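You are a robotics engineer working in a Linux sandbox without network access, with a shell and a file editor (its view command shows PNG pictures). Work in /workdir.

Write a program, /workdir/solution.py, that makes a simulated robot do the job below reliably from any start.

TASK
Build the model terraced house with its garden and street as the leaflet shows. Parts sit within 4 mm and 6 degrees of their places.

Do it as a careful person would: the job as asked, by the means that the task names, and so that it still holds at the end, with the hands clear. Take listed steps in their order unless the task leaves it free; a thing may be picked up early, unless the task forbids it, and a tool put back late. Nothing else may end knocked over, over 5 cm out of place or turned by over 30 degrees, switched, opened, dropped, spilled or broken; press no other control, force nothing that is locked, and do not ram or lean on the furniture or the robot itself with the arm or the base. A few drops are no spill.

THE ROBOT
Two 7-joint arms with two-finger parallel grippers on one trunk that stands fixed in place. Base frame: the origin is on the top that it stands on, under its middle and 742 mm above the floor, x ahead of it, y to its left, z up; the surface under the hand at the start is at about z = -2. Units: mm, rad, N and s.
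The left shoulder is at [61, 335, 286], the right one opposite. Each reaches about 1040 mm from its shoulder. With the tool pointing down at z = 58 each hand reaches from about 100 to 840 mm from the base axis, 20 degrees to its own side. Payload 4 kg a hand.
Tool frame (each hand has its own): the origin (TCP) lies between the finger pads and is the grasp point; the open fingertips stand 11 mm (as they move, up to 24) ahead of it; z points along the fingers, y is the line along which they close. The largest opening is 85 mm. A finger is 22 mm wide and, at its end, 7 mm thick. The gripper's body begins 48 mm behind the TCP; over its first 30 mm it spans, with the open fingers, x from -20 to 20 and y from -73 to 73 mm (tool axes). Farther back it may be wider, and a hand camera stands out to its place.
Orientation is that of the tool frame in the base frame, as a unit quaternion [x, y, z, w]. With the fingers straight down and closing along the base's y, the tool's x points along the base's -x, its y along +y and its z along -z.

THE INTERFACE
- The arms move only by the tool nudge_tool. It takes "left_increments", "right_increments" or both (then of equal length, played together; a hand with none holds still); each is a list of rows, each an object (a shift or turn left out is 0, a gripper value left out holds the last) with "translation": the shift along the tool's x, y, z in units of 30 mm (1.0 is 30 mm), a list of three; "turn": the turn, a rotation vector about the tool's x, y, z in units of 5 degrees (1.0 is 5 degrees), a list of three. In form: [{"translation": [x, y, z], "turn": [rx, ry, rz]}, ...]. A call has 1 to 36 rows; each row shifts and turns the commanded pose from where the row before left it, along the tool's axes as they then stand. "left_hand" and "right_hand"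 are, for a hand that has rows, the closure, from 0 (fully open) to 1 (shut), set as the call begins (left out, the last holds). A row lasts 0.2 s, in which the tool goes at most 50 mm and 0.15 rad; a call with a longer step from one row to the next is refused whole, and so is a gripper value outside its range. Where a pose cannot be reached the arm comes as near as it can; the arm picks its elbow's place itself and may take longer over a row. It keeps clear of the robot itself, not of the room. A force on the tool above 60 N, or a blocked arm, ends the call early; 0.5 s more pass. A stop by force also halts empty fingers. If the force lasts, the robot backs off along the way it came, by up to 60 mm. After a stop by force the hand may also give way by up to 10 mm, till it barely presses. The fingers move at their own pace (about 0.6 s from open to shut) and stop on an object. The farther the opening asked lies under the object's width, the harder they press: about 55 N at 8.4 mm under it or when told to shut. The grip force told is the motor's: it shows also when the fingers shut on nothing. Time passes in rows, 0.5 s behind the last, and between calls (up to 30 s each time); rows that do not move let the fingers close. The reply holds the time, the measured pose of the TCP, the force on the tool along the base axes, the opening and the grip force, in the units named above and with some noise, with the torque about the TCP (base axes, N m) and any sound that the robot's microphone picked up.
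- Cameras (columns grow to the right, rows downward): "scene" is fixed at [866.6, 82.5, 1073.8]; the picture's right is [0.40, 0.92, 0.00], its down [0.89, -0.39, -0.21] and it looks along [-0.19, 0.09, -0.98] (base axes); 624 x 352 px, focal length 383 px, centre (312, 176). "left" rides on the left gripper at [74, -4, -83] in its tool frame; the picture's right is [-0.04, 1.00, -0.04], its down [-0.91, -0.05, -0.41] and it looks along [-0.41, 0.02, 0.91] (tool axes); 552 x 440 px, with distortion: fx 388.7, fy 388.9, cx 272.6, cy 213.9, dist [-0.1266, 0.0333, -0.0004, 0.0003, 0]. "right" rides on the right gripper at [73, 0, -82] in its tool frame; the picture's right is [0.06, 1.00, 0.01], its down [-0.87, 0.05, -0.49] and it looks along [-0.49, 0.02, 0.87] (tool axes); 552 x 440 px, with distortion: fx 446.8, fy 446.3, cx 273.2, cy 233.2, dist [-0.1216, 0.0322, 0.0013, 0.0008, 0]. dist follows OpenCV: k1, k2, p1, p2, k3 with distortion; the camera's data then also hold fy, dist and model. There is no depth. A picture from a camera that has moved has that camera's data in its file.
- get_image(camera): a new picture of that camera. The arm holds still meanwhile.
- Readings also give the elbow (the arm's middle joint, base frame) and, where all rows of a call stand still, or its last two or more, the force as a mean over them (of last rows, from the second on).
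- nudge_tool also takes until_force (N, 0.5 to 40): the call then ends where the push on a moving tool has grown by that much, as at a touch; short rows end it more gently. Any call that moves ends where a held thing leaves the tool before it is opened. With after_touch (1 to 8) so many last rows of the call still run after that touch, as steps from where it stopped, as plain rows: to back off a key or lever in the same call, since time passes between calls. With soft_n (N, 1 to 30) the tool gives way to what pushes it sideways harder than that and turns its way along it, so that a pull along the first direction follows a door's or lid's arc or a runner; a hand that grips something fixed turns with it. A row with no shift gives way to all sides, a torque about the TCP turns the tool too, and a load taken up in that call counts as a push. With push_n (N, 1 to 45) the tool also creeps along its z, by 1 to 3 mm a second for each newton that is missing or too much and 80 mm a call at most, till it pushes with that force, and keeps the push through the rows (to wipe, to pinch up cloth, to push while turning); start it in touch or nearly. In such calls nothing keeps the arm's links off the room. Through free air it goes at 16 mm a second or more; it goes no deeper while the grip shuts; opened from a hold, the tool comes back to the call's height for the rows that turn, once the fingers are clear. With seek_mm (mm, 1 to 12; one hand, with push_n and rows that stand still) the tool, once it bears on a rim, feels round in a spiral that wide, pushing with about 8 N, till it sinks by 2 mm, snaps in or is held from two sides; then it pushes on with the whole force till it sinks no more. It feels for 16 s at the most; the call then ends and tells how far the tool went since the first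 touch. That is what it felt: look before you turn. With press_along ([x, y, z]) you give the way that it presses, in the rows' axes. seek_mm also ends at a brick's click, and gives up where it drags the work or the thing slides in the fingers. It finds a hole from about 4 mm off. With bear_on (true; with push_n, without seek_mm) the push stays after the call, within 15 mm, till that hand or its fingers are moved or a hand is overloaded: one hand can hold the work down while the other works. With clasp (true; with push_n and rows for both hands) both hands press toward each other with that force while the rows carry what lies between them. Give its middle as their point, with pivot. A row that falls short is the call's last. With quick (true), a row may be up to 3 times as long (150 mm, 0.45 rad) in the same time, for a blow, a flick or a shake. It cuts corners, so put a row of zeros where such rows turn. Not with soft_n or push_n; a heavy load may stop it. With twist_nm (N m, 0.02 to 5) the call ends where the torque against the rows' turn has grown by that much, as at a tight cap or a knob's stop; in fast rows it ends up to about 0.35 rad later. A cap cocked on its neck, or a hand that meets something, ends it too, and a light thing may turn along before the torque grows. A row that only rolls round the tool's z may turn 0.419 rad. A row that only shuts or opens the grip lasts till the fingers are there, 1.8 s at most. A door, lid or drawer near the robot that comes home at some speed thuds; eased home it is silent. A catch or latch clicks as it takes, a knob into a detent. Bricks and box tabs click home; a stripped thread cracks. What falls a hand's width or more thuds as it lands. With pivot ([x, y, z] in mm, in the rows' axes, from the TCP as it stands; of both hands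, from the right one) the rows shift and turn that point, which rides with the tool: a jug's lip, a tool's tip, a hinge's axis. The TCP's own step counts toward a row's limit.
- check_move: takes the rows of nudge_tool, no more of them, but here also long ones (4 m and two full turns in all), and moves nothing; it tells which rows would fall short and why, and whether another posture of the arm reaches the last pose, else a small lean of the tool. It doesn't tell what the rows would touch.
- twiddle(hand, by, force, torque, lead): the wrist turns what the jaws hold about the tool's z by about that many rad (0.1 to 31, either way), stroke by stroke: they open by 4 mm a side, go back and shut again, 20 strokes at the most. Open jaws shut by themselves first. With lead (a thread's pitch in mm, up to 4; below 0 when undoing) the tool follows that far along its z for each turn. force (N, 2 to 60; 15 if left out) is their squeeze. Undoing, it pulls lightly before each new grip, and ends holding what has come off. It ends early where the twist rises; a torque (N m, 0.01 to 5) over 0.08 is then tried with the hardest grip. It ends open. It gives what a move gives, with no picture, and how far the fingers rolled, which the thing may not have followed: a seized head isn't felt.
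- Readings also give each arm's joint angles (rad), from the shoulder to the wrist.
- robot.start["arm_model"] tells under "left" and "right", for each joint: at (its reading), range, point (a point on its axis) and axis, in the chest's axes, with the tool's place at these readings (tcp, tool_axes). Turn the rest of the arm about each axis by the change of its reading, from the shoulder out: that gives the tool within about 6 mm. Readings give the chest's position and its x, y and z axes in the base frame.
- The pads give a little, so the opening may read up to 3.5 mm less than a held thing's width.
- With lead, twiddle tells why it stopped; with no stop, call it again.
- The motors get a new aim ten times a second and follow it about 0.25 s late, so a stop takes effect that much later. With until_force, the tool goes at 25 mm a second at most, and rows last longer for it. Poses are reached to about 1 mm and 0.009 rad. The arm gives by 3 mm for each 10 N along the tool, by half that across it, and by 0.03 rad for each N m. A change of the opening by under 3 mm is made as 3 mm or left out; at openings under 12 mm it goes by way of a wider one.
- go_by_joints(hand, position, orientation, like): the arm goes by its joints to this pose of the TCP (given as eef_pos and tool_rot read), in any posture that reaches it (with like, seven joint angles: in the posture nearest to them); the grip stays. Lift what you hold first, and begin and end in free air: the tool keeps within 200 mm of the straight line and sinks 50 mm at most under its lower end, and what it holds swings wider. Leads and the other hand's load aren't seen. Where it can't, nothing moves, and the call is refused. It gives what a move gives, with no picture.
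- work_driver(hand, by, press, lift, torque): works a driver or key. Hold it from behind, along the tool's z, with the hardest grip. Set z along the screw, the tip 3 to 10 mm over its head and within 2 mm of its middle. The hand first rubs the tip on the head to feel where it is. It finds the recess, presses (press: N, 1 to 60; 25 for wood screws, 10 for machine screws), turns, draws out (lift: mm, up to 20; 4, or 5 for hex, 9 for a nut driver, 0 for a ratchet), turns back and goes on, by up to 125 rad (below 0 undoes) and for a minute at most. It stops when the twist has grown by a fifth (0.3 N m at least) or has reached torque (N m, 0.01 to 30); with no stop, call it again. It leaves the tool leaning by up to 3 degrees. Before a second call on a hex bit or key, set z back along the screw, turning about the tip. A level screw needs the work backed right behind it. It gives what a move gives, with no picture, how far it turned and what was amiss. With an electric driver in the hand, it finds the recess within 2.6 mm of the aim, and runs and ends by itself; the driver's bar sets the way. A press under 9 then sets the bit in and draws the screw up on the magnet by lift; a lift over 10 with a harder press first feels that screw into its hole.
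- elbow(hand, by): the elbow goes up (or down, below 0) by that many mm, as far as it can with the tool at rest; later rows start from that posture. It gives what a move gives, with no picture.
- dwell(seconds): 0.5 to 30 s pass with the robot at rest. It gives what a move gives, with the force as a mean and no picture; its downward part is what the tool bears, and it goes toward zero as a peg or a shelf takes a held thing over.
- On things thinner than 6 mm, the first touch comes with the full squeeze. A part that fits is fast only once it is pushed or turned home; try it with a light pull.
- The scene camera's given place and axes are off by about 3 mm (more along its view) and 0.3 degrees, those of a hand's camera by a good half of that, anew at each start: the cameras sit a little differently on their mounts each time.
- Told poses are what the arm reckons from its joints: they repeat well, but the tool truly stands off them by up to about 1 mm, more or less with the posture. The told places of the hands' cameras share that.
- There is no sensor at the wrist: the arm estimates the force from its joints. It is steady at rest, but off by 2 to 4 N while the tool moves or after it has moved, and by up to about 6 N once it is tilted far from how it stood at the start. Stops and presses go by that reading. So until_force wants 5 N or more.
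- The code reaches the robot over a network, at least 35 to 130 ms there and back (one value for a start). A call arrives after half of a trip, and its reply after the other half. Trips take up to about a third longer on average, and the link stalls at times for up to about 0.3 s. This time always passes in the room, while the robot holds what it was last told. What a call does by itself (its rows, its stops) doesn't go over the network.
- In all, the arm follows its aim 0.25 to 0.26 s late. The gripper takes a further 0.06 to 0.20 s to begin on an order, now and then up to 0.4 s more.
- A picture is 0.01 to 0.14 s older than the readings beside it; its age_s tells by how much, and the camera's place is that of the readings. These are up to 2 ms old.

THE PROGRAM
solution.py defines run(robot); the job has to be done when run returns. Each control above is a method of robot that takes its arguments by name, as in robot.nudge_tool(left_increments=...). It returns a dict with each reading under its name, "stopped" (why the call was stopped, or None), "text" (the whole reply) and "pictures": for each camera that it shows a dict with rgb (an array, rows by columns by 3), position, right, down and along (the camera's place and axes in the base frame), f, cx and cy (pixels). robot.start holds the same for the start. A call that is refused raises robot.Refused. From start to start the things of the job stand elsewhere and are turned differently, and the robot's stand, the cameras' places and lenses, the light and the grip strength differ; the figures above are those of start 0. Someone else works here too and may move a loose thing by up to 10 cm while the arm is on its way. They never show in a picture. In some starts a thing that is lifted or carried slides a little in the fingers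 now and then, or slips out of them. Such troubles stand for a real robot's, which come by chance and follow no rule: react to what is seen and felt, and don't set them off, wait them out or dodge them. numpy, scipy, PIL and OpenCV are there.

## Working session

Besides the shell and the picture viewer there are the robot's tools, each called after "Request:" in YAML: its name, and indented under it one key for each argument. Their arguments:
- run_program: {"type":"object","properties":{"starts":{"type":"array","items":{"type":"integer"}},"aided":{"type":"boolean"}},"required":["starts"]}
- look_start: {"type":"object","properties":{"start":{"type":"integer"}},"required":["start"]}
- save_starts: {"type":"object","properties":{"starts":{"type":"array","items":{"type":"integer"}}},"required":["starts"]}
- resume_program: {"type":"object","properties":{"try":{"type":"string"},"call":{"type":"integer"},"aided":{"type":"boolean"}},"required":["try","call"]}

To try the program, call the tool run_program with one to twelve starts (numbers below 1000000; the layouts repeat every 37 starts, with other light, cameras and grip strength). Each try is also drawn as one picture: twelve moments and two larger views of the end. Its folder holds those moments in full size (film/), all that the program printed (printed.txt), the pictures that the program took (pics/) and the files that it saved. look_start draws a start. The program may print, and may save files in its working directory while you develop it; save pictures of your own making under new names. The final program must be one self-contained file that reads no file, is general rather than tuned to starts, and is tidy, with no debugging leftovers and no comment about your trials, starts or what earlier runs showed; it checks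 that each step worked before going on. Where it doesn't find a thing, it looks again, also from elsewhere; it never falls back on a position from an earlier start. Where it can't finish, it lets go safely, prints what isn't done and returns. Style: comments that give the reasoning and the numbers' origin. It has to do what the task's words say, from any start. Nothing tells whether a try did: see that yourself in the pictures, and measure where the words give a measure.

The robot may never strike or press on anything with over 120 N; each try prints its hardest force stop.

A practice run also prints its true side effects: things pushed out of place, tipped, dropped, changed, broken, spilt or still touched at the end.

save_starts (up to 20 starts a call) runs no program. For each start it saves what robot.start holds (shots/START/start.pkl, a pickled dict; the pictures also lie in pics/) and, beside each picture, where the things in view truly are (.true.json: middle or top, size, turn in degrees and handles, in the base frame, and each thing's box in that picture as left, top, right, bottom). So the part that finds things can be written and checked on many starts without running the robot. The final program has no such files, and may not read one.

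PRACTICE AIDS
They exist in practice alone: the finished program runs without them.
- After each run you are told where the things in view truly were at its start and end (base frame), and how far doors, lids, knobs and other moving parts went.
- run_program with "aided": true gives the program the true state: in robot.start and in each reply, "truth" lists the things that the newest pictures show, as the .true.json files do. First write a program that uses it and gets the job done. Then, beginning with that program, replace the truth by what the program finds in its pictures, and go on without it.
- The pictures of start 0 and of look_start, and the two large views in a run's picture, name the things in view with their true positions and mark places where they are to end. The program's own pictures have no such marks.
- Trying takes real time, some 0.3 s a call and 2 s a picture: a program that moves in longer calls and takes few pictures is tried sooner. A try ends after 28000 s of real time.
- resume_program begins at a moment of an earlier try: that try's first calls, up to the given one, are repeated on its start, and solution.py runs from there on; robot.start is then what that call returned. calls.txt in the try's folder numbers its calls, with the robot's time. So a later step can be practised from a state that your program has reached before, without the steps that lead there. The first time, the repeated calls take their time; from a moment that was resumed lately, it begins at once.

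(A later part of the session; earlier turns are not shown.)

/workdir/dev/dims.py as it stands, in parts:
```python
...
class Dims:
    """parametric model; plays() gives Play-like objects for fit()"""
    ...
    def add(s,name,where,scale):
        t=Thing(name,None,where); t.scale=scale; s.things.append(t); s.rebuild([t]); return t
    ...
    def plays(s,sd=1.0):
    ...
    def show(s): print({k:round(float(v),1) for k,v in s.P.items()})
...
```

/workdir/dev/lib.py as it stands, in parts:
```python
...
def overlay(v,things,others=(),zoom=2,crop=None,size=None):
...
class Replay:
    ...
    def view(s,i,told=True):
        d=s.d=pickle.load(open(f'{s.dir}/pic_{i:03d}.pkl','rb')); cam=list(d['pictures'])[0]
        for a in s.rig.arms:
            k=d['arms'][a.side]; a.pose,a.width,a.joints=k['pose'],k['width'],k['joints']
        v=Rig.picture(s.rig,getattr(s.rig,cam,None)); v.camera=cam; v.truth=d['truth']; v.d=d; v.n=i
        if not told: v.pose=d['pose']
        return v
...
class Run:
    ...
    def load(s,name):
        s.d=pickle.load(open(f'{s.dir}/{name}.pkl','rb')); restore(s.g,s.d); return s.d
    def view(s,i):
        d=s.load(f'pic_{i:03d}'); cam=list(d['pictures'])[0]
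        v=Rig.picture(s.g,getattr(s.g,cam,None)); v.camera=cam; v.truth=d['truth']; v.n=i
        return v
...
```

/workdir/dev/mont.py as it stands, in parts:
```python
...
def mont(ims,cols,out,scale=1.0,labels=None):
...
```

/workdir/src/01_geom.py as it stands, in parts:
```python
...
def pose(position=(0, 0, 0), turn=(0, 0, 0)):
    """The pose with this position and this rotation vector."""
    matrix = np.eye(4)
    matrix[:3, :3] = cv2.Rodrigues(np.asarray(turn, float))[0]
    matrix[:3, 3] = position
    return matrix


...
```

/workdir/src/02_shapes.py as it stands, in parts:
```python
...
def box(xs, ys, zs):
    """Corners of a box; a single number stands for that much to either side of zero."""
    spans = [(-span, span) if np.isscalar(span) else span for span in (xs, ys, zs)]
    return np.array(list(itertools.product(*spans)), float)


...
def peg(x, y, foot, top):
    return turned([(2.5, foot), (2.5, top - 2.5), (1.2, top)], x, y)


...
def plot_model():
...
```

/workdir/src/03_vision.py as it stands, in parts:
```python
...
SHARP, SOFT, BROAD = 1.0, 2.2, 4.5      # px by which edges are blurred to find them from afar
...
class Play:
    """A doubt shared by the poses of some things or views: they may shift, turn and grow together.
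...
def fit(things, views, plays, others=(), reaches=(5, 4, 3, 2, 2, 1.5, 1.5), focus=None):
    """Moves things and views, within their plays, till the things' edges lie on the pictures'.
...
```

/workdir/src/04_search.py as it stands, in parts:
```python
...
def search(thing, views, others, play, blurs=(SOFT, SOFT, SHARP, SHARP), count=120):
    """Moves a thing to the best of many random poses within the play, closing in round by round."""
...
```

```bash
cd /workdir && cat >> dev/dims.py <<'EOF'
def gather(D,name,sets,which=0,shift=(0,0,0),pick=None):
    groups=[]
    for run,idx in sets:
        r=Run(run)
        for i in idx:
            v=r.view(i)
            for a in r.g.arms:
                if a.load: a.load.pose=a.pose@a.hold
            c=[t for t in r.g.things if t.name==name]; t=([a.load for a in r.g.arms if a.load in c] or c)[which]
            th=D.add(name,t.pose@pose(shift),r.g.scale); others=[o for o in r.g.things if o is not t]
            m=search(th,[v],others,Play([],pose(th.middle),1.5,0.1),(BROAD,SOFT,SOFT,SHARP,SHARP),150)
            print(i,round(m,2),end='; ')
            if m<0.15: D.things.remove(th); continue
            v.outline=lambda q,_,o=v.outline,t=th,others=others: o(q,others) if q is t else (np.zeros((0,3)),)*2
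            groups.append(v)
    print(); return groups
def solve(D,V,turn=0.15,sd=1.5):
    for reaches in ((4,3,2,2,1.5),(2,1.5,1.5)):
        fit(D.things,V,D.plays(sd)+[Play([t],t.pose@pose(t.shape.middle),1.0,turn) for t in D.things],reaches=reaches)
    D.show()
EOF
cat > dev/m4.py <<'EOF'
from dims import *
def plot(thick,top,hf,hs,hy,a,b,sp,lp,pax,pay,pad,bx,by,bd,r1,r2,ry,rd,tx,ty,ox,oy,lx,ly,W):
    bars=[box((-b,b),(a,b),(0,top)),box((a,b),(-b,a),(0,top)),box(a,a,(0,top)),box((-b,-a),(-b,-a),(0,top))]
    posts=[((bar+(hf,hs,0))*(i,j,1)+(0,hy,0),"cream") for bar in bars for i in (-1,1) for j in (-1,1)]
    short=[(pax,pay+s*pad) for s in (-1,1)]+[(tx,ty),(ox,oy),(lx,ly)]+[(x+s*rd,ry) for x in (r1,r2) for s in (-1,1)]
    pegs=[(peg(x,y,0,sp),"wood") for x,y in short]+[(peg(bx+s*bd,by,0,lp),"wood") for s in (-1,1)]
    M=plot_model(); M['solids']=[(box(120,W,(-thick,0)),"lawn")]+posts+pegs; M['lines']=[]; return M
D=Dims(plot,dict(thick=11,top=131,hf=70,hs=50,hy=40,a=2.8,b=8.8,sp=11.5,lp=55,pax=-34,pay=-36,pad=12,bx=27,by=-25.5,bd=11,r1=-84,r2=20,ry=-64,rd=27,tx=102,ty=-45,ox=-85,oy=-95,lx=62,ly=-94,W=110))
V=gather(D,'plot',[('014_start38',[4,5,10,14,23,24,35,36,47,48,55,56,63,64,67,71,72]),('014_start40',[4,5,10,14,23,24,31,32,39,40,49,50,65,66,69,73,74])],shift=(0,0,1))
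solve(D,V,0.1)
mont([overlay(V[k],[D.things[k]],zoom=1.2) for k in (12,13,30,31)],2,'/workdir/tmp/a.png')
EOF
time python3 dev/m4.py
```

```text
4 0.05; 5 0.19; 10 0.05; 14 0.2; 23 0.55; 24 0.4; 35 0.55; 36 0.39; 47 0.55; 48 0.42; 55 0.51; 56 0.45; 63 0.5; 64 0.36; 67 0.5; 71 0.5; 72 0.32; 4 0.25; 5 0.35; 10 0.22; 14 0.34; 23 0.46; 24 0.38; 31 0.42; 32 0.39; 39 0.38; 40 0.42; 49 0.44; 50 0.39; 65 0.36; 66 0.26; 69 0.33; 73 0.38; 74 0.31; 
{'thick': 11.3, 'top': 131.4, 'hf': 70.1, 'hs': 50.0, 'hy': 40.0, 'a': 2.7, 'b': 8.9, 'sp': 12.2, 'lp': 56.5, 'pax': -34.0, 'pay': -36.1, 'pad': 12.0, 'bx': 27.1, 'by': -25.4, 'bd': 11.0, 'r1': -84.3, 'r2': 20.1, 'ry': -64.2, 'rd': 27.1, 'tx': 102.3, 'ty': -45.0, 'ox': -85.3, 'oy': -95.2, 'lx': 62.1, 'ly': -94.3, 'W': 110.1}
real	0m21.694s
user	0m29.564s
sys	0m1.247s
```

View /workdir/tmp/a.png

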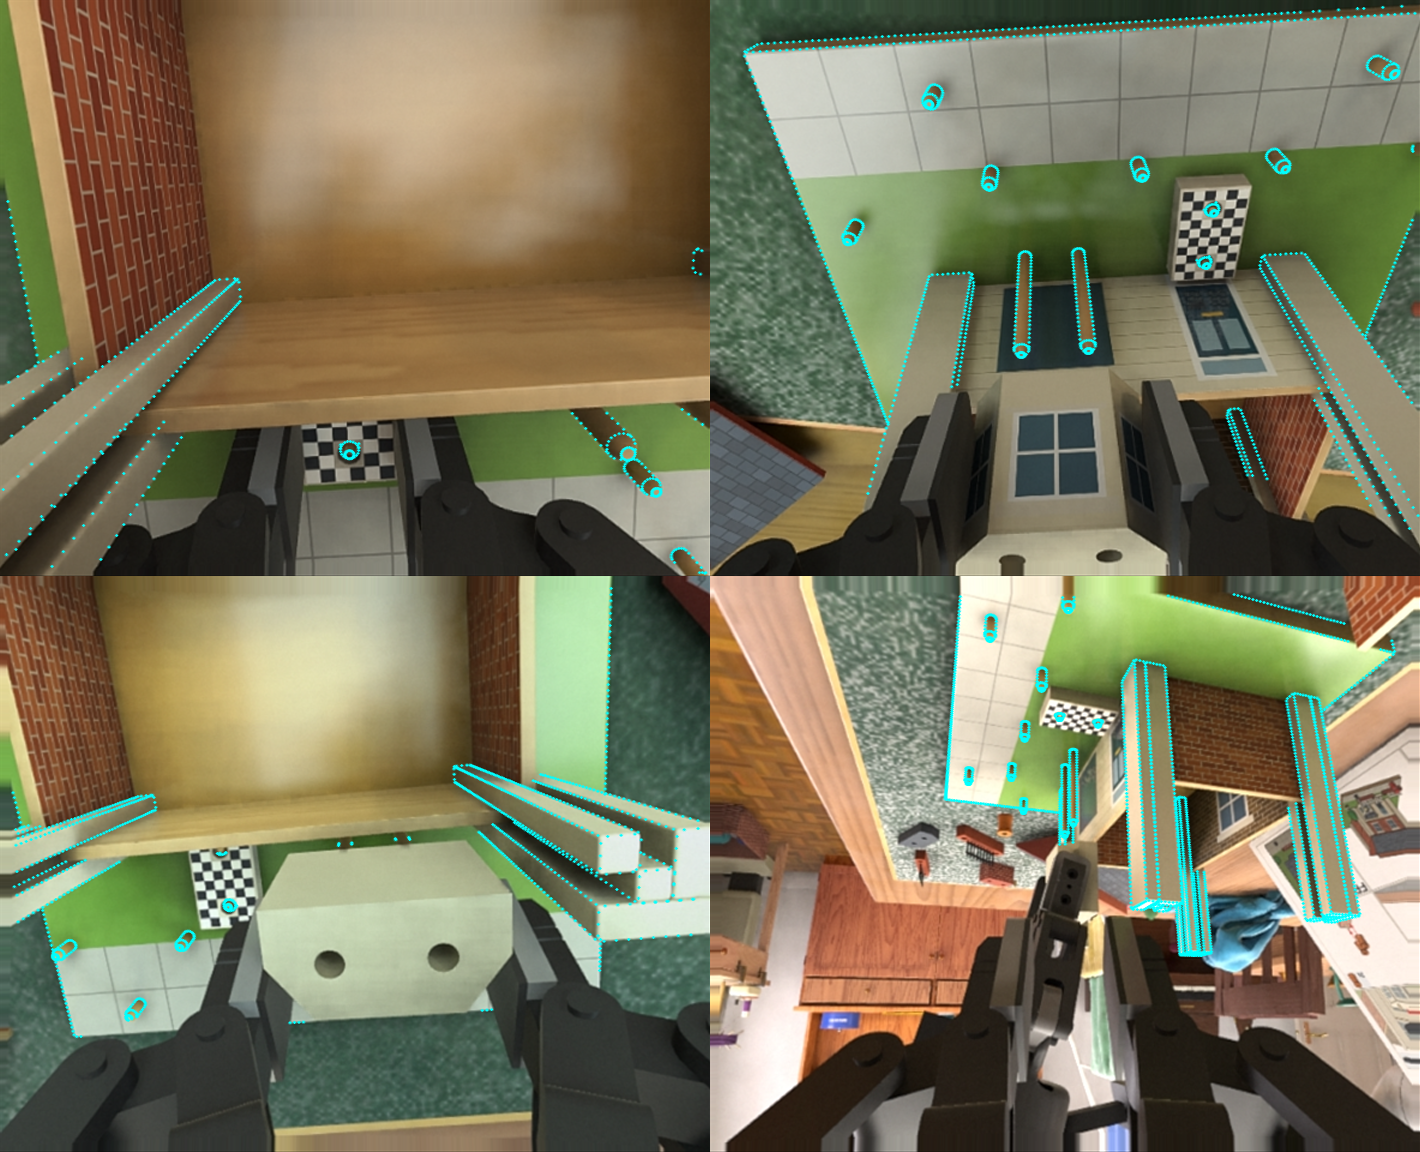

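```bash
cd /workdir && wc -l src/*.py && cat mk.sh && ls runs | tail -8
```

```text
   78 src/01_geom.py
  359 src/02_shapes.py
  209 src/03_vision.py
  174 src/04_search.py
  294 src/05_arms.py
  281 src/06_finder.py
  146 src/07_grips.py
  296 src/08_build.py
 1837 total
#!/bin/bash
# dev build: ./mk.sh [extra dev files]; final build: ./mk.sh final
cd /workdir
if [ "$1" = final ]; then cat src/*.py | grep -v -E '^\s*log\(|# DEV$' > solution.py; else cat src/*.py "$@" dev/trace.py > solution.py; fi
python3 -m py_compile solution.py && wc -l solution.py
011_start38
012_start37
012_start38
012_start40
013_start40
014_start37
014_start38
014_start40
```

```bash
cd /workdir && cat src/01_geom.py src/02_shapes.py
```

```text
"""Builds the model terraced house, with its garden and street, in the leaflet's order."""
import itertools
from collections import Counter
from functools import cached_property, lru_cache
from typing import NamedTuple

import cv2
import numpy as np
from scipy.spatial import ConvexHull
from scipy.spatial.transform import Rotation

X, Y, Z = np.eye(3)
DEG = np.pi / 180


# ---------------------------------------------------------------------------------------------
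# Poses: 4 x 4 matrices, in mm and rad
# ---------------------------------------------------------------------------------------------

def pose(position=(0, 0, 0), turn=(0, 0, 0)):
    """The pose with this position and this rotation vector."""
    matrix = np.eye(4)
    matrix[:3, :3] = cv2.Rodrigues(np.asarray(turn, float))[0]
    matrix[:3, 3] = position
    return matrix


def poses(positions, turns):
    """Many poses at once."""
    positions, turns = np.broadcast_arrays(positions, turns)
    matrices = np.tile(np.eye(4), (len(turns), 1, 1))
    matrices[:, :3, :3], matrices[:, :3, 3] = Rotation.from_rotvec(np.array(turns, float)).as_matrix(), positions
    return matrices


def frame(position, x_axis, y_axis, z_axis):
    matrix = np.eye(4)
    matrix[:3] = np.column_stack([x_axis, y_axis, z_axis, position])
    return matrix


def inv(matrix):
    return np.linalg.inv(matrix)


def apply(matrix, points):
    return np.asarray(points) @ matrix[:3, :3].T + matrix[:3, 3]


def rotate(matrix, vectors):
    return np.asarray(vectors) @ matrix[:3, :3].T


def raised(matrix, height):
    return pose((0, 0, height)) @ matrix


def turn_between(start, end):
    """Rotation vector, in base axes, that takes one pose's axes to the other's."""
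    return Rotation.from_matrix(end[:3, :3] @ start[:3, :3].T).as_rotvec()


def squared(matrix):
    """The pose with its axes made exactly square and of unit length."""
    return pose(matrix[:3, 3], Rotation.from_matrix(unit(matrix[:3, :3])).as_rotvec())


def near(first, second, mm, degrees):
    return length((first - second)[:3, 3]) < mm and length(turn_between(first, second)) < degrees * DEG


def length(vectors):
    return np.linalg.norm(vectors, axis=-1)


def unit(vectors):
    return vectors / np.maximum(length(vectors), 1e-9)[..., None]


# ---------------------------------------------------------------------------------------------
# Shapes: every thing is a few convex solids, with printed lines and coloured patches
# ---------------------------------------------------------------------------------------------

# Colours as ranges of log(red / green), log(blue / green) and brightness. They are wide enough for
# the cameras' casts (about 0.1 either way) and for faces in shade (a third as bright as the top).
COLOURS = {
    "wood": ((0.02, 0.30), (-0.50, -0.14), (60, 255)),
    "cream": ((-0.08, 0.12), (-0.22, 0.05), (50, 255)),
    "white": ((-0.12, 0.12), (-0.12, 0.10), (140, 255)),
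    "tiles": ((-0.08, 0.15), (-0.12, 0.12), (30, 255)),
    "slate": ((-0.12, 0.08), (-0.01, 0.20), (40, 160)),
    "glass": ((-0.40, 0.08), (-0.08, 0.30), (10, 200)),
    "black": ((-0.06, 0.20), (-0.15, 0.15), (0, 75)),
    "brick": ((0.28, 0.90), (-0.55, 0.05), (25, 170)),
    "stock": ((0.06, 0.30), (-0.40, -0.10), (30, 150)),
    "clay": ((0.26, 0.75), (-0.85, -0.12), (45, 220)),
    "red": ((0.70, 2.50), (-0.70, 0.60), (15, 160)),
    "leaf": ((-1.20, -0.25), (-1.40, -0.30), (20, 150)),
    "lawn": ((-0.35, -0.05), (-0.80, -0.10), (80, 230)),
    "paper": ((-0.12, 0.15), (-0.25, 0.10), (140, 255)),
    "print": ((-0.05, 0.90), (-0.55, 0.10), (20, 220)),
    "felt": ((-0.70, -0.08), (-0.25, 0.02), (20, 130)),
}


def box(xs, ys, zs):
    """Corners of a box; a single number stands for that much to either side of zero."""
    spans = [(-span, span) if np.isscalar(span) else span for span in (xs, ys, zs)]
    return np.array(list(itertools.product(*spans)), float)


def prism(outline, height):
    return np.array([(x, y, z) for x, y in outline for z in (0, height)], float)


def ring(radius, z, x=0.0, y=0.0, sides=20):
    angles = np.arange(sides + 1) * 2 * np.pi / sides
    return np.column_stack([x + radius * np.cos(angles), y + radius * np.sin(angles),
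                            np.full(sides + 1, float(z))])


def turned(profile, x=0.0, y=0.0, sides=20):
    """Corners of a solid of revolution, from (radius, height) pairs."""
    return np.vstack([ring(radius, z, x, y, sides)[:-1] for radius, z in profile])


def peg(x, y, foot, top):
    return turned([(2.5, foot), (2.5, top - 2.5), (1.2, top)], x, y)


class Solid:
    """The convex hull of some corners, as planes (outward normal, offset), edges and triangles."""

    def __init__(self, corners, colour):
        hull = ConvexHull(corners)
        self.colour = colour
        self.corners = corners[hull.vertices]
        self.low, self.high = self.corners.min(0), self.corners.max(0)
        self.middle = (self.low + self.high) / 2
        self.radius = length(self.corners - self.middle).max()
        self.planes = np.unique(hull.equations.round(5) + 0.0, axis=0)
        self.triangles, self.normals = corners[hull.simplices], hull.equations[:, :3]
        self.edges = [(*corners[np.delete(hull.simplices[i], k)], self.normals[i], self.normals[j])
                      for i, row in enumerate(hull.neighbors) for k, j in enumerate(row)
                      if i < j and self.normals[i] @ self.normals[j] < 0.9999]

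    def outside(self, points):
        """How far points lie outside (at least); negative inside."""
        return (points @ self.planes[:, :3].T + self.planes[:, 3]).max(-1)

    def crossing(self, origins, rays, swell=0.0):
        """Where the lines origin + t * ray enter and leave; they miss where enter > leave."""
        height = origins @ self.planes[:, :3].T + self.planes[:, 3] - swell
        rate = rays @ self.planes[:, :3].T
        rate = np.where(np.abs(rate) < 1e-9, 1e-9, rate)
        t = -height / rate
        return np.where(rate < 0, t, -np.inf).max(-1), np.where(rate > 0, t, np.inf).min(-1)


class Shape:
    """A thing's model, with sample points on its edges and faces to compare with pictures.

    solids:  (corners, colour); one without a colour takes up room but is not looked for
    lines:   (points, outward normal) of printed lines and the rims of holes
    patches: (corners of a box, colour) for the surface inside that box
    """

    def __init__(self, solids, lines=(), patches=(), scale=1.0, pitch=1.5):
        self.solids = [Solid(corners * scale, colour) for corners, colour in solids]
        self.corners = np.vstack([solid.corners for solid in self.solids])
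        self.low, self.high = self.corners.min(0), self.corners.max(0)
        self.middle = (self.low + self.high) / 2
        self.radius = length(self.corners - self.middle).max()
        drawn = [solid for solid in self.solids if solid.colour]
        edges = [edge for solid in drawn for edge in solid.edges]
        for points, normal in lines:
            points = np.asarray(points, float) * scale
            edges += [(a, b, normal, normal) for a, b in zip(points, points[1:])]
        points, steps, sides = self._along(edges, pitch)
        # Shuffled, so that the first few samples stand for all.
        bare = np.random.default_rng(0).permutation(np.flatnonzero(self.outside(points) > -0.1))
        self.points, self.steps, self.sides = points[bare], steps[bare], sides[bare]
        # Facets that meet at under 25 degrees stand for a smooth surface: only its outline shows.
        bend = (self.sides[:, 0] * self.sides[:, 1]).sum(1)
        self.sharp = (bend < np.cos(25 * DEG)) | (bend > 0.9999)
        self.cage = np.vstack([self.corners, self._along(
            [edge for solid in self.solids for edge in solid.edges], 3.0)[0]])
        self._paint(drawn, [(corners * scale, colour) for corners, colour in patches])

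    @staticmethod
    def _along(edges, pitch):
        """Points along edges, the stretch of edge each stands for, and the two faces' normals."""
        edges = np.array(edges, float)
        counts = np.maximum(1, np.round(length(edges[:, 1] - edges[:, 0]) / pitch)).astype(int)
        which = np.repeat(np.arange(len(edges)), counts)
        steps = ((edges[:, 1] - edges[:, 0]) / counts[:, None])[which]
        index = np.concatenate([np.arange(count) + 0.5 for count in counts])
        return edges[which, 0] + steps * index[:, None], steps, edges[which, 2:]

    def _paint(self, solids, patches, count=900):
        """Scatters spots over the outer surface and notes each one's normal and colour."""
        triangles = np.vstack([solid.triangles for solid in solids])
        normals = np.vstack([solid.normals for solid in solids])
        number = list(COLOURS).index
        colours = np.array([number(solid.colour) for solid in solids for _ in solid.triangles])
        areas = length(np.cross(triangles[:, 1] - triangles[:, 0], triangles[:, 2] - triangles[:, 0]))
        longest = length(triangles - np.roll(triangles, 1, axis=1)).max(1)
        areas *= np.clip(12 * longest / areas, 1, 3)     # narrow faces tell most about the place
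        random = np.random.default_rng(0)
        which = random.choice(len(areas), count, p=areas / areas.sum())
        spots = (triangles[which] * random.dirichlet(np.ones(3), count)[:, :, None]).sum(1)
        normals, colours = normals[which], colours[which]
        for corners, colour in patches:
            colours[((spots > corners.min(0) - 0.01) & (spots < corners.max(0) + 0.01)).all(1)] = number(colour)
        bare = self.outside(spots + 0.5 * normals) > 0.2
        self.spots, self.spot_normals, self.spot_colours = spots[bare], normals[bare], colours[bare]

    def outside(self, points):
        return np.min([solid.outside(points) for solid in self.solids], axis=0)

    def clearance(self, points, enough):
        """How near the nearest point comes; distances over `enough` are not worked out."""
        points = points[((points > self.low - enough) & (points < self.high + enough)).all(1)]
        for solid in self.solids if len(points) else ():
            margin = max(enough, 0)
            near = points[((points > solid.low - margin) & (points < solid.high + margin)).all(1)]
            if len(near):
                enough = min(enough, solid.outside(near).min())
        return enough

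    def blocks(self, eye, points, swell, spare):
        """Which sight lines from eye to points enter the shape over `spare` mm before they end."""
        reach, rays = length(points - eye), unit(points - eye)
        blocked = np.zeros(len(points), bool)
        for solid in self.solids:
            along = np.clip(rays @ (solid.middle - eye), 0, reach)
            near = np.flatnonzero(~blocked & (length(eye + rays * along[:, None] - solid.middle)
                                              < solid.radius + 3))
            if len(near):
                enter, leave = solid.crossing(eye, rays[near], swell)
                blocked[near] = (0 < enter) & (enter < leave) & (enter < reach[near] - spare)
        return blocked


class Thing:
    """A shape at a pose in the base frame."""

    def __init__(self, name, shape, where):
        self.name, self.shape, self.pose = name, shape, where
        self.merit, self.refined = 0.0, False            # how well it matched the pictures

    @property
    def middle(self):
        return apply(self.pose, self.shape.middle)

    @property
    def corners(self):
        return apply(self.pose, self.shape.corners)

    def at(self, where):
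        return Thing(self.name, self.shape, where)

    def overlaps(self, other):
        """Whether a good share of this thing's core lies in the other, or right against it."""
        core = apply(inv(other.pose) @ self.pose, 0.6 * self.shape.spots[:60] + 0.4 * self.shape.middle)
        return (length(self.middle - other.middle) < self.shape.radius + other.shape.radius
                and (other.shape.outside(core) < 3).mean() > 0.15)

    def gap(self, others, enough):
        """The narrowest gap to other things, `enough` at the most; negative where they overlap."""
        middle, corners, inward = self.middle, self.corners, inv(self.pose)
        for other in others:
            if length(other.middle - middle) < self.shape.radius + other.shape.radius + enough:
                enough = other.shape.clearance(apply(inv(other.pose), corners), enough)
                enough = self.shape.clearance(apply(inward @ other.pose, other.shape.cage), enough)
        return enough


# --- The hand, in its tool frame (from the robot's description and its outline in pictures) ---

WIDEST = 85.2
PAD_LENGTH, PAD_HALF_WIDTH = 37.5, 11.0


def fingertip(width):
    """How far the tips stand ahead of the TCP: they swing on 57.5 mm links, from 11 to 24 mm."""
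    return np.sqrt(57.5 ** 2 - (width / 2 - 5.7) ** 2) - 33


@lru_cache(maxsize=None)
def hand_shape(width):
    tip, gap = fingertip(width), width / 2
    linkage = [(14, gap + 1, tip - 39), (14, gap + 14, tip - 38), (14, gap + 29, tip - 45),
               (19.5, gap + 1, tip - 50), (19.5, gap + 14, tip - 50), (14, gap + 33, tip - 52),
               (14, 63 + 0.1 * width, -62 - 0.28 * width), (14, 58 + 0.1 * width, -72 - 0.28 * width),
               (19.5, 7, -85)]
    finger = [(box(PAD_HALF_WIDTH, (gap, gap + 7), (tip - PAD_LENGTH, tip)), "black"),
              (box(8, (gap + 7, gap + 13.5), (tip - 39, tip - 6)), None),
              (np.array([(side * x, y, z) for x, y, z in linkage for side in (-1, 1)]), None)]
    camera = [(x, y, z) for x, z in ((60, -88), (80, -77), (98, -107), (76, -120), (36, -126), (36, -112))
              for y in (-22, 22)]
    body = [np.vstack([box(19, 22, (-47, -47)), box(24, 42, (-82, -100))]),
            turned([(30, -90), (38, -104), (38, -150), (46, -155), (50, -350)], sides=10),
            np.array(camera, float), box((-56, -28), 22, (-126, -78)), box((0, 82), 46, (-195, -145))]
    return Shape([(corners * (1, side, 1), colour) for corners, colour in finger for side in (-1, 1)]
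                 + [(corners, None) for corners in body])


def pads_shape(width):
    """The two pads as they look, which is a little smaller than they are to the touch."""
    pad = box(10.5, (width / 2, width / 2 + 7.1), (-36.6, -0.9)) + fingertip(width) * Z
    rest = [box(8, (width / 2 + 7.1, width / 2 + 13.5), (-50, -7)), box(7, (width / 2 + 1, width / 2 + 13.5), (-50, -36.6))]
    return Shape([(corners * (1, side, 1), colour) for side in (-1, 1) for corners, colour in
                  [(pad, "tiles")] + [(block + fingertip(width) * Z, None) for block in rest]], pitch=0.7)


# --- The kit, as measured in close pictures, for a plot 240 mm wide; it comes in several sizes. ---
# A part's origin is the middle of its underside. The plot's is the middle of its top, with x to
# the right and y to the back as seen from the street.

HOUSE_Y, HALF_FRONT, HALF_SIDE = 40.0, 70.0, 50.0       # the walls' middle lines
POST_TOP, WALL_HEIGHT = 132.0, 65.0
BAY, PATH = (27.0, -25.5), (-34.0, -36.0)
RAILINGS = ((-84.0, -64.0), (20.0, -64.0))
TREE, PILLAR_BOX, LAMP = (102.0, -45.0), (-85.0, -95.0), (62.0, -94.0)
CHIMNEY_X, CHIMNEY_Z, CHIMNEY_PEG = -68.0, 53.0, 88.0   # on the roof
PLUG = 7.0                                              # under the roof; it goes between the walls
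SHORT_PEG, LONG_PEG = 12.0, 56.0
MAT_HEIGHT = 7.5


def holes(places, height):
    return [(ring(3, z, x, y), normal) for x, y in places for z, normal in ((height, Z), (0, -Z))]


def rectangle(xs, ys, z):
    return [(xs[i], ys[j], z) for i, j in ((0, 0), (1, 0), (1, 1), (0, 1), (0, 0))]


def plot_model():
    # A post is four bars that leave two grooves, 5.6 mm wide for walls of 4 mm.
    bars = [box((-8.8, 8.8), (2.8, 8.8), (0, POST_TOP)), box((2.8, 8.8), (-8.8, 2.8), (0, POST_TOP)),
            box(2.8, 2.8, (0, POST_TOP)), box((-8.8, -2.8), (-8.8, -2.8), (0, POST_TOP))]
    posts = [((bar + (HALF_FRONT, HALF_SIDE, 0)) * (i, j, 1) + (0, HOUSE_Y, 0), "cream")
             for bar in bars for i in (-1, 1) for j in (-1, 1)]
    short = [(PATH[0], PATH[1] + side) for side in (-12, 12)] + [TREE, PILLAR_BOX, LAMP]
    short += [(x + side, y) for x, y in RAILINGS for side in (-27, 27)]
    pegs = [(peg(x, y, 0, SHORT_PEG), "wood") for x, y in short]
    pegs += [(peg(BAY[0] + side, BAY[1], 0, LONG_PEG), "wood") for side in (-11, 11)]
    return dict(solids=[(box(120, 110, (-10, 0)), "lawn")] + posts + pegs,
                lines=[(rectangle((-70, 70), (-10, 90), 0), Z), ([(-120, -66, 0), (120, -66, 0)], Z)],
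                patches=[(box(120, 110, (-10, -0.1)), "wood"), (box(120, (-110, -66), 0), "white"),
                         (box(70, (-10, 90), 0), "wood")], pitch=2.0)


def wall_model(width, face, back=None, panes=()):
    half = width / 2
    patches = [(box(half, (-2, -2), (0, WALL_HEIGHT)), face), (box(half, (2, 2), (0, WALL_HEIGHT)), back or face)]
    patches += [(box(xs, (-2, -2 if back else 2), zs), "glass") for xs, zs in panes]
    return dict(solids=[(box(half, 2, (0, WALL_HEIGHT)), "wood")], patches=patches, pitch=2.0)


def roof_model():
    gable = [(x, y, z) for x in (-84, 84) for y, z in ((-67, PLUG), (67, PLUG), (-67, 11), (67, 11), (0, 51.2))]
    return dict(solids=[(np.array(gable, float), "slate"), (box((-45, 80.5), 3, (47, 62.5)), "clay"),
                        (box((CHIMNEY_X - 12, CHIMNEY_X + 12), 21, (36, CHIMNEY_Z)), "tiles"),
                        (box(66, 40, (0, PLUG)), None), (box(60, 46, (0, PLUG)), None)]
                + [(peg(CHIMNEY_X, side, CHIMNEY_Z, CHIMNEY_PEG), "wood") for side in (-11, 11)],
                patches=[(box((side, side), 67, (0, 52)), "brick") for side in (-84, 84)]
                + [(box(84, 67, (0, 11)), "brick")], pitch=2.0)


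def mat_model(fittings):
    """The mat that the kit is laid out on; its fittings are eight pairs of bars and three pegs."""
    bars = [(box((x - 30, x + 30), (y + side * 2.8, y + side * 8.8), (0, 17)), "wood")
            for x in (-372, -224) for y in (126, 54, -18, -90) for side in (-1, 1)]
    pegs = [(peg(394, y, 0, 16), "wood") for y in (125, 65, 5)]
    return dict(solids=[(box(440.5, 163, (-MAT_HEIGHT, 0)), "wood")] + (bars + pegs if fittings else []),
                lines=[(rectangle((-436, 436), (-158.5, 158.5), 0), Z)],
                patches=[(box(436, 158.5, 0), "felt")], pitch=4.0)


def leaflet_model():
    """An A3 board on a stand, leaning back at 60 degrees; the origin is its lower edge's middle."""
    board = apply(pose(turn=60 * DEG * X), box(210, (0, 297), (-2, 0)))
    return dict(solids=[(board, "paper"), (np.vstack([board + 4 * Y, box(210, (150, 200), 0)]), None)], pitch=6.0)


def bay_outline(half, front_half, front):
    return [(side * x, y) for x, y in ((half, 12), (half, 0), (front_half, front)) for side in (-1, 1)]


MODELS = {
    "leaflet": leaflet_model(),
    "bare mat": mat_model(False),
    "mat": mat_model(True),
    "plot": plot_model(),
    "roof": roof_model(),
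    "long wall": wall_model(132.8, "print"),
    "door wall": wall_model(132.8, "cream", "wood", [((-45, -23), (8, 58)), ((6, 48), (4, 50))]),
    "yard wall": wall_model(132.8, "stock", panes=[((-17, 17), (12, 56))]),
    "window wall": wall_model(132.8, "brick", panes=[((-43, -17), (10, 55)), ((17, 43), (10, 55))]),
    "plain wall": wall_model(92.8, "brick"),
    "bay window": dict(solids=[(prism(bay_outline(24, 15, -12), 46), "cream")],
                       lines=holes([(-11, 0), (11, 0)], 46),
                       patches=[(box(xs, (-12, -2), (15, 38)), "glass") for xs in ((-22, -17), 10, (17, 22))]),
    "bay roof": dict(solids=[(prism(bay_outline(26, 17, -14), 11), "slate")],
                     lines=holes([(-11, 0), (11, 0)], 11)),
    "path": dict(solids=[(box(13, 21, (0, 10)), "cream")], lines=holes([(0, -12), (0, 12)], 10),
                 patches=[(box(13, 21, (10, 10)), "tiles")]),
    "stack": dict(solids=[(box(11, 20, (0, 24)), "brick")], lines=holes([(0, -11), (0, 11)], 24)),
    "railing": dict(solids=[(box(34, 6, (0, 11)), "brick"), (box(23, 1.2, (11, 26)), "black"),
                            (box(23, 1.2, (26, 31)), None)], lines=holes([(-27, 0), (27, 0)], 11)),
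    "pot": dict(solids=[(turned([(7.2, 0), (7.2, 3)]), "clay"), (turned([(6.4, 3), (6.0, 16)]), "clay"),
                        (turned([(7.0, 16), (7.0, 19)]), "clay")], lines=holes([(0, 0)], 19)),
    "pillar box": dict(solids=[(turned([(9.5, 0), (9.5, 38)]), "red"),
                               (turned([(10.5, 38), (10.5, 41), (8, 43.5), (3, 45)]), "red")]),
    "tree": dict(solids=[(turned([(7, 0), (7, 12)]), "stock"), (turned([(3.5, 12), (3.5, 24)]), "stock"),
                         (turned([(4, 22), (11, 28), (15, 38), (14.5, 48), (11, 58), (6, 65), (1, 68)]), "leaf")]),
    "lamp": dict(solids=[(turned([(7, 0), (7, 12), (3, 20)]), "black"), (turned([(2.8, 20), (2.8, 66)]), "black"),
                         (turned([(4, 66), (7, 78)]), "wood"), (turned([(7.5, 78), (0.5, 86)]), "black")]),
}


ROUND = ("pot", "pillar box", "tree", "lamp")
ONE_WAY = ("plot", "mat", "leaflet", "roof", "door wall", "bay window", "bay roof")


def period(name):
    """The turn about its own z after which a thing is the same again."""
    return 0.0 if name in ROUND else 2 * np.pi if name in ONE_WAY else np.pi


@lru_cache(maxsize=None)
def model(name, scale):
    return Shape(scale=scale, **MODELS[name])
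```

```bash
cd /workdir && cat src/03_vision.py
```

```text
# ---------------------------------------------------------------------------------------------
# Pictures, and fitting shapes to the edges in them
# ---------------------------------------------------------------------------------------------

SHARP, SOFT, BROAD = 1.0, 2.2, 4.5      # px by which edges are blurred to find them from afar


def likeness_table():
    """How like each of COLOURS (rows) every colour of 6 bits a channel (columns) is."""
    logs = np.log(np.array(list(itertools.product(range(2, 256, 4), repeat=3))) + 10)
    traits = np.column_stack([logs[:, 0] - logs[:, 1], logs[:, 2] - logs[:, 1], logs.mean(1)])
    rows = []
    for red, blue, bright in COLOURS.values():
        low, high = np.array([red, blue, np.log(np.add(bright, 10))]).T
        rows.append(np.exp(-0.5 * length((traits - np.clip(traits, low, high)) / (0.06, 0.06, 0.2)) ** 2))
    return np.array(rows, np.float32)


LIKENESS = likeness_table()


class View:
    """One picture, freed of its distortion, with the camera's pose and the hands as they stood."""

    def __init__(self, picture):
        rgb = np.asarray(picture["rgb"], np.uint8)
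        self.pose = self.told = squared(frame(picture["position"], picture["right"], picture["down"], picture["along"]))
        self.arm, self.hands = None, []
        border = 20 if "dist" in picture else 0          # room for the corners, which move outward
        self.f, self.centre = picture["f"], np.array([picture["cx"], picture["cy"]]) - 0.5 + border
        self.size = np.array(rgb.shape[1::-1]) + 2 * border
        lens = np.array([[self.f, 0, picture["cx"] - 0.5],
                         [0, picture.get("fy", self.f), picture["cy"] - 0.5], [0, 0, 1]])
        ideal = np.array([[self.f, 0, self.centre[0]], [0, self.f, self.centre[1]], [0, 0, 1]])
        u, v = cv2.initUndistortRectifyMap(lens, np.asarray(picture.get("dist", np.zeros(5)), float), None,
                                           ideal, tuple(self.size), cv2.CV_32FC1)
        self.rgb = cv2.remap(rgb, u, v, cv2.INTER_CUBIC, borderMode=cv2.BORDER_REPLICATE)
        self.filled = (u > 2) & (v > 2) & (u < rgb.shape[1] - 3) & (v < rgb.shape[0] - 3)
        self.filled[[0, -1]] = self.filled[:, [0, -1]] = False

    @cached_property
    def tones(self):
        """Each pixel's colour, as a column of the LIKENESS table."""
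        return (cv2.GaussianBlur(self.rgb, (0, 0), 0.8) // 4 @ np.array([4096, 64, 1], np.int32)).ravel()

    @cached_property
    def clear(self):
        """Which pixels show the room rather than a hand."""
        pixels = np.stack(np.meshgrid(*[np.arange(2, side, 4) for side in self.size]), -1)
        far = apply(self.pose, 2000 * np.dstack([(pixels - self.centre) / self.f, np.ones(pixels.shape[:2])]))
        hidden = np.zeros(pixels.shape[:2], bool)
        for hand in self.hands:
            inward = inv(hand.pose)
            hidden |= hand.shape.blocks(apply(inward, self.eye), apply(inward, far.reshape(-1, 3)),
                                        2.0, 0.0).reshape(hidden.shape)
        return (self.filled & (cv2.resize(hidden.astype(np.uint8), tuple(self.size)) == 0)).ravel()

    @cached_property
    def edges(self):
        """For each width of blur, the edges near a pixel: strength times exp(2i * their angle)."""
        image = cv2.GaussianBlur(16 * np.sqrt(self.rgb.astype(np.float32) + 10), (0, 0), 0.8)
        slope = (cv2.Sobel(image, -1, 0, 1) - 1j * cv2.Sobel(image, -1, 1, 0)) / 8
        slope = np.sqrt((slope * slope).sum(2))
        crest = cv2.Canny((-100 * slope.imag).astype(np.int16), (100 * slope.real).astype(np.int16),
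                          100, 100, L2gradient=True) > 0
        # The grain and the felt's speckle make slopes of up to about 4 levels a pixel.
        field = crest * slope * slope / (np.abs(slope) ** 2 + 4 ** 2)
        spread = {}
        for blur in (SHARP, SOFT, BROAD):
            both = cv2.GaussianBlur(np.dstack([field.real, field.imag]), (0, 0), blur) * 2.5 * blur
            spread[blur] = (both / np.maximum(length(both), 1)[..., None]).view(np.complex64).ravel()
        return spread

    @property
    def eye(self):
        return self.pose[:3, 3]

    def project(self, points):
        """Pixels and depths of points."""
        local = (points - self.eye) @ self.pose[:3, :3]
        depth = local[..., 2]
        return local[..., :2] / np.maximum(depth, 1)[..., None] * self.f + self.centre, depth

    def covers(self, points):
        pixels, depth = self.project(points)
        u, v = np.clip(pixels.round().astype(int), 0, self.size - 1).T
        return (depth > 20) & (pixels > 1).all(-1) & (pixels < self.size - 2).all(-1) & self.filled[v, u]

    def shows(self, thing, points, others):
        """Which of these points of a thing (base frame) are in the picture and not hidden."""
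        shown = self.covers(points)
        shown[shown] = in_sight(self.eye, points[shown], thing, [*others, *self.hands])
        return shown

    def outline(self, thing, others):
        """A thing's visible edge samples: base-frame points and the stretch each stands for. With None
        for the others, all that face the camera."""
        shape = thing.shape
        sight = apply(inv(thing.pose), self.eye) - shape.points
        first, second = ((shape.sides * sight[:, None]).sum(2) > 0).T
        drawn = np.where(shape.sharp, first | second, first ^ second)
        points, steps = apply(thing.pose, shape.points[drawn]), rotate(thing.pose, shape.steps[drawn])
        shown = slice(None) if others is None else self.shows(thing, points, others)
        return points[shown], steps[shown]

    def edge_lines(self, points, steps):
        """Edge samples in the picture: pixels, unit normals and lengths."""
        pixels = self.project(points)[0]
        along = self.project(points + steps)[0] - pixels
        return pixels, unit(along[:, ::-1] * (1, -1)), length(along)

    def nearest_edges(self, pixels, normals, reach):
        """Along each normal, the offset (px) and contrast of the likeliest edge within reach."""
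        offsets = np.arange(-reach - 1.5, reach + 1.6, 0.5)
        image, profile = self.rgb.astype(np.float32), 0
        for aside in (-2, -1, 0, 1, 2):                  # averaging along the edge quiets the grain
            at = (pixels + aside * normals[:, ::-1] * (1, -1))[:, None] + offsets[:, None] * normals[:, None]
            profile = profile + cv2.remap(image, at.astype(np.float32), None, cv2.INTER_CUBIC,
                                          borderMode=cv2.BORDER_REPLICATE) / 5
        slope = length(profile[:, 3:] - profile[:, :-3]) / 1.5
        before, here, after = slope[:, :-2], slope[:, 1:-1], slope[:, 2:]
        offsets = (offsets[3:] + offsets[:-3])[1:-1] / 2
        merit = np.sqrt(here) * ((here >= before) & (here > after)) * np.exp(-0.5 * (offsets / reach) ** 2)
        pick = np.arange(len(pixels)), merit.argmax(1)
        before, here, after = before[pick], here[pick], after[pick]
        between = 0.25 * (before - after) / np.minimum(before - 2 * here + after, -1e-6)
        return offsets[pick[1]] + np.clip(between, -0.25, 0.25), here * (merit[pick] > 0)


def in_sight(eye, points, thing, others):
    """Which points of a thing can be seen from the eye, past the thing itself and the others."""
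    seen = np.ones(len(points), bool)
    reach, rays = length(points - eye), unit(points - eye)
    for other in [thing] + [other for other in others if other is not thing]:
        along = np.clip(rays @ (other.middle - eye), 0, reach)
        near = seen & (length(eye + rays * along[:, None] - other.middle) < other.shape.radius + 3)
        if near.any():
            into = inv(other.pose)
            swell, spare = (-0.25, 0.0) if other is thing else (0.0, 1.5) if other.name == "hand" else (1.0, 6.0)
            seen[near] = ~other.shape.blocks(apply(into, eye), apply(into, points[near]), swell, spare)
    return seen


class Play:
    """A doubt shared by the poses of some things or views: they may shift, turn and grow together.

    The spreads (mm, degrees; one number or three) are along and about the axes of `axes`, a pose in
    the base frame or, with `own`, in each member's own frame.
    """

    def __init__(self, members, axes, shift, turn, growth=0.0, own=False):
        self.members, self.axes, self.own = members, axes.copy(), own
        self.spread = np.r_[np.ones(3) * shift, np.ones(3) * turn * DEG, growth]
        self.taken, self.change = np.zeros(7), np.eye(4)    # so far: in spreads, and as a matrix

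    def rates(self, member, points, gradients):
        """How edges at these points would move in the picture if they moved with a member."""
        if member not in self.members:
            return np.zeros((len(points), 7))
        axes = member.pose @ self.axes if self.own else self.axes
        arms, gradients = apply(inv(axes), points), gradients @ axes[:3, :3]
        return np.column_stack([gradients, np.cross(arms, gradients), (arms * gradients).sum(1)]) * self.spread

    def take(self, step):
        self.taken += step
        step = step * self.spread
        change = self.axes @ pose(step[:3], step[3:6]) @ np.diag([*[1 + step[6]] * 3, 1]) @ inv(self.axes)
        self.change = change @ self.change
        for member in self.members:
            member.pose = member.pose @ change if self.own else change @ member.pose


def fit(things, views, plays, others=(), reaches=(5, 4, 3, 2, 2, 1.5, 1.5), focus=None):
    """Moves things and views, within their plays, till the things' edges lie on the pictures'.

    Robust least squares, with the search for edges narrowed round by round. Edges far from
    `focus` count less, so that what is measured there does not hang on distant features.
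    """
    for reach in reaches:
        rows, misses, weights = [], [], []
        for view, thing in itertools.product(views, things):
            points, steps = view.outline(thing, [*things, *others])
            if len(points) < 4:
                continue
            pixels, normals, lengths = view.edge_lines(points, steps)
            miss, contrast = view.nearest_edges(pixels, normals, reach)
            slant = -((pixels - view.centre) * normals).sum(1) / view.f
            gradients = rotate(view.pose, np.column_stack([normals, slant])) * view.f
            gradients /= view.project(points)[1][:, None]
            rows.append(np.hstack([play.rates(thing, points, gradients) - play.rates(view, points, gradients)
                                   for play in plays]))
            misses.append(miss)
            # One reading for each 4 px of edge, good to half a pixel where the contrast is fair.
            weight = np.minimum(lengths / 4, 1) * contrast ** 2 / (contrast ** 2 + 15 ** 2) / 0.5 ** 2
            if focus is not None:
                weight /= 1 + (length(points[:, None] - focus).min(1) / 45) ** 2
            weights.append(weight)
        if not rows:
            return
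        rows, misses, weights = np.vstack(rows), np.concatenate(misses), np.concatenate(weights)
        taken, step = np.concatenate([play.taken for play in plays]), np.zeros(rows.shape[1])
        for _ in range(4):
            trust = weights / (1 + ((misses - rows @ step) / (0.4 * reach)) ** 2) ** 2
            step = np.linalg.solve(rows.T @ (rows * trust[:, None]) + np.eye(len(step)),
                                   rows.T @ (trust * misses) - taken)
        for play, part in zip(plays, step.reshape(-1, 7)):
            play.take(part)
```

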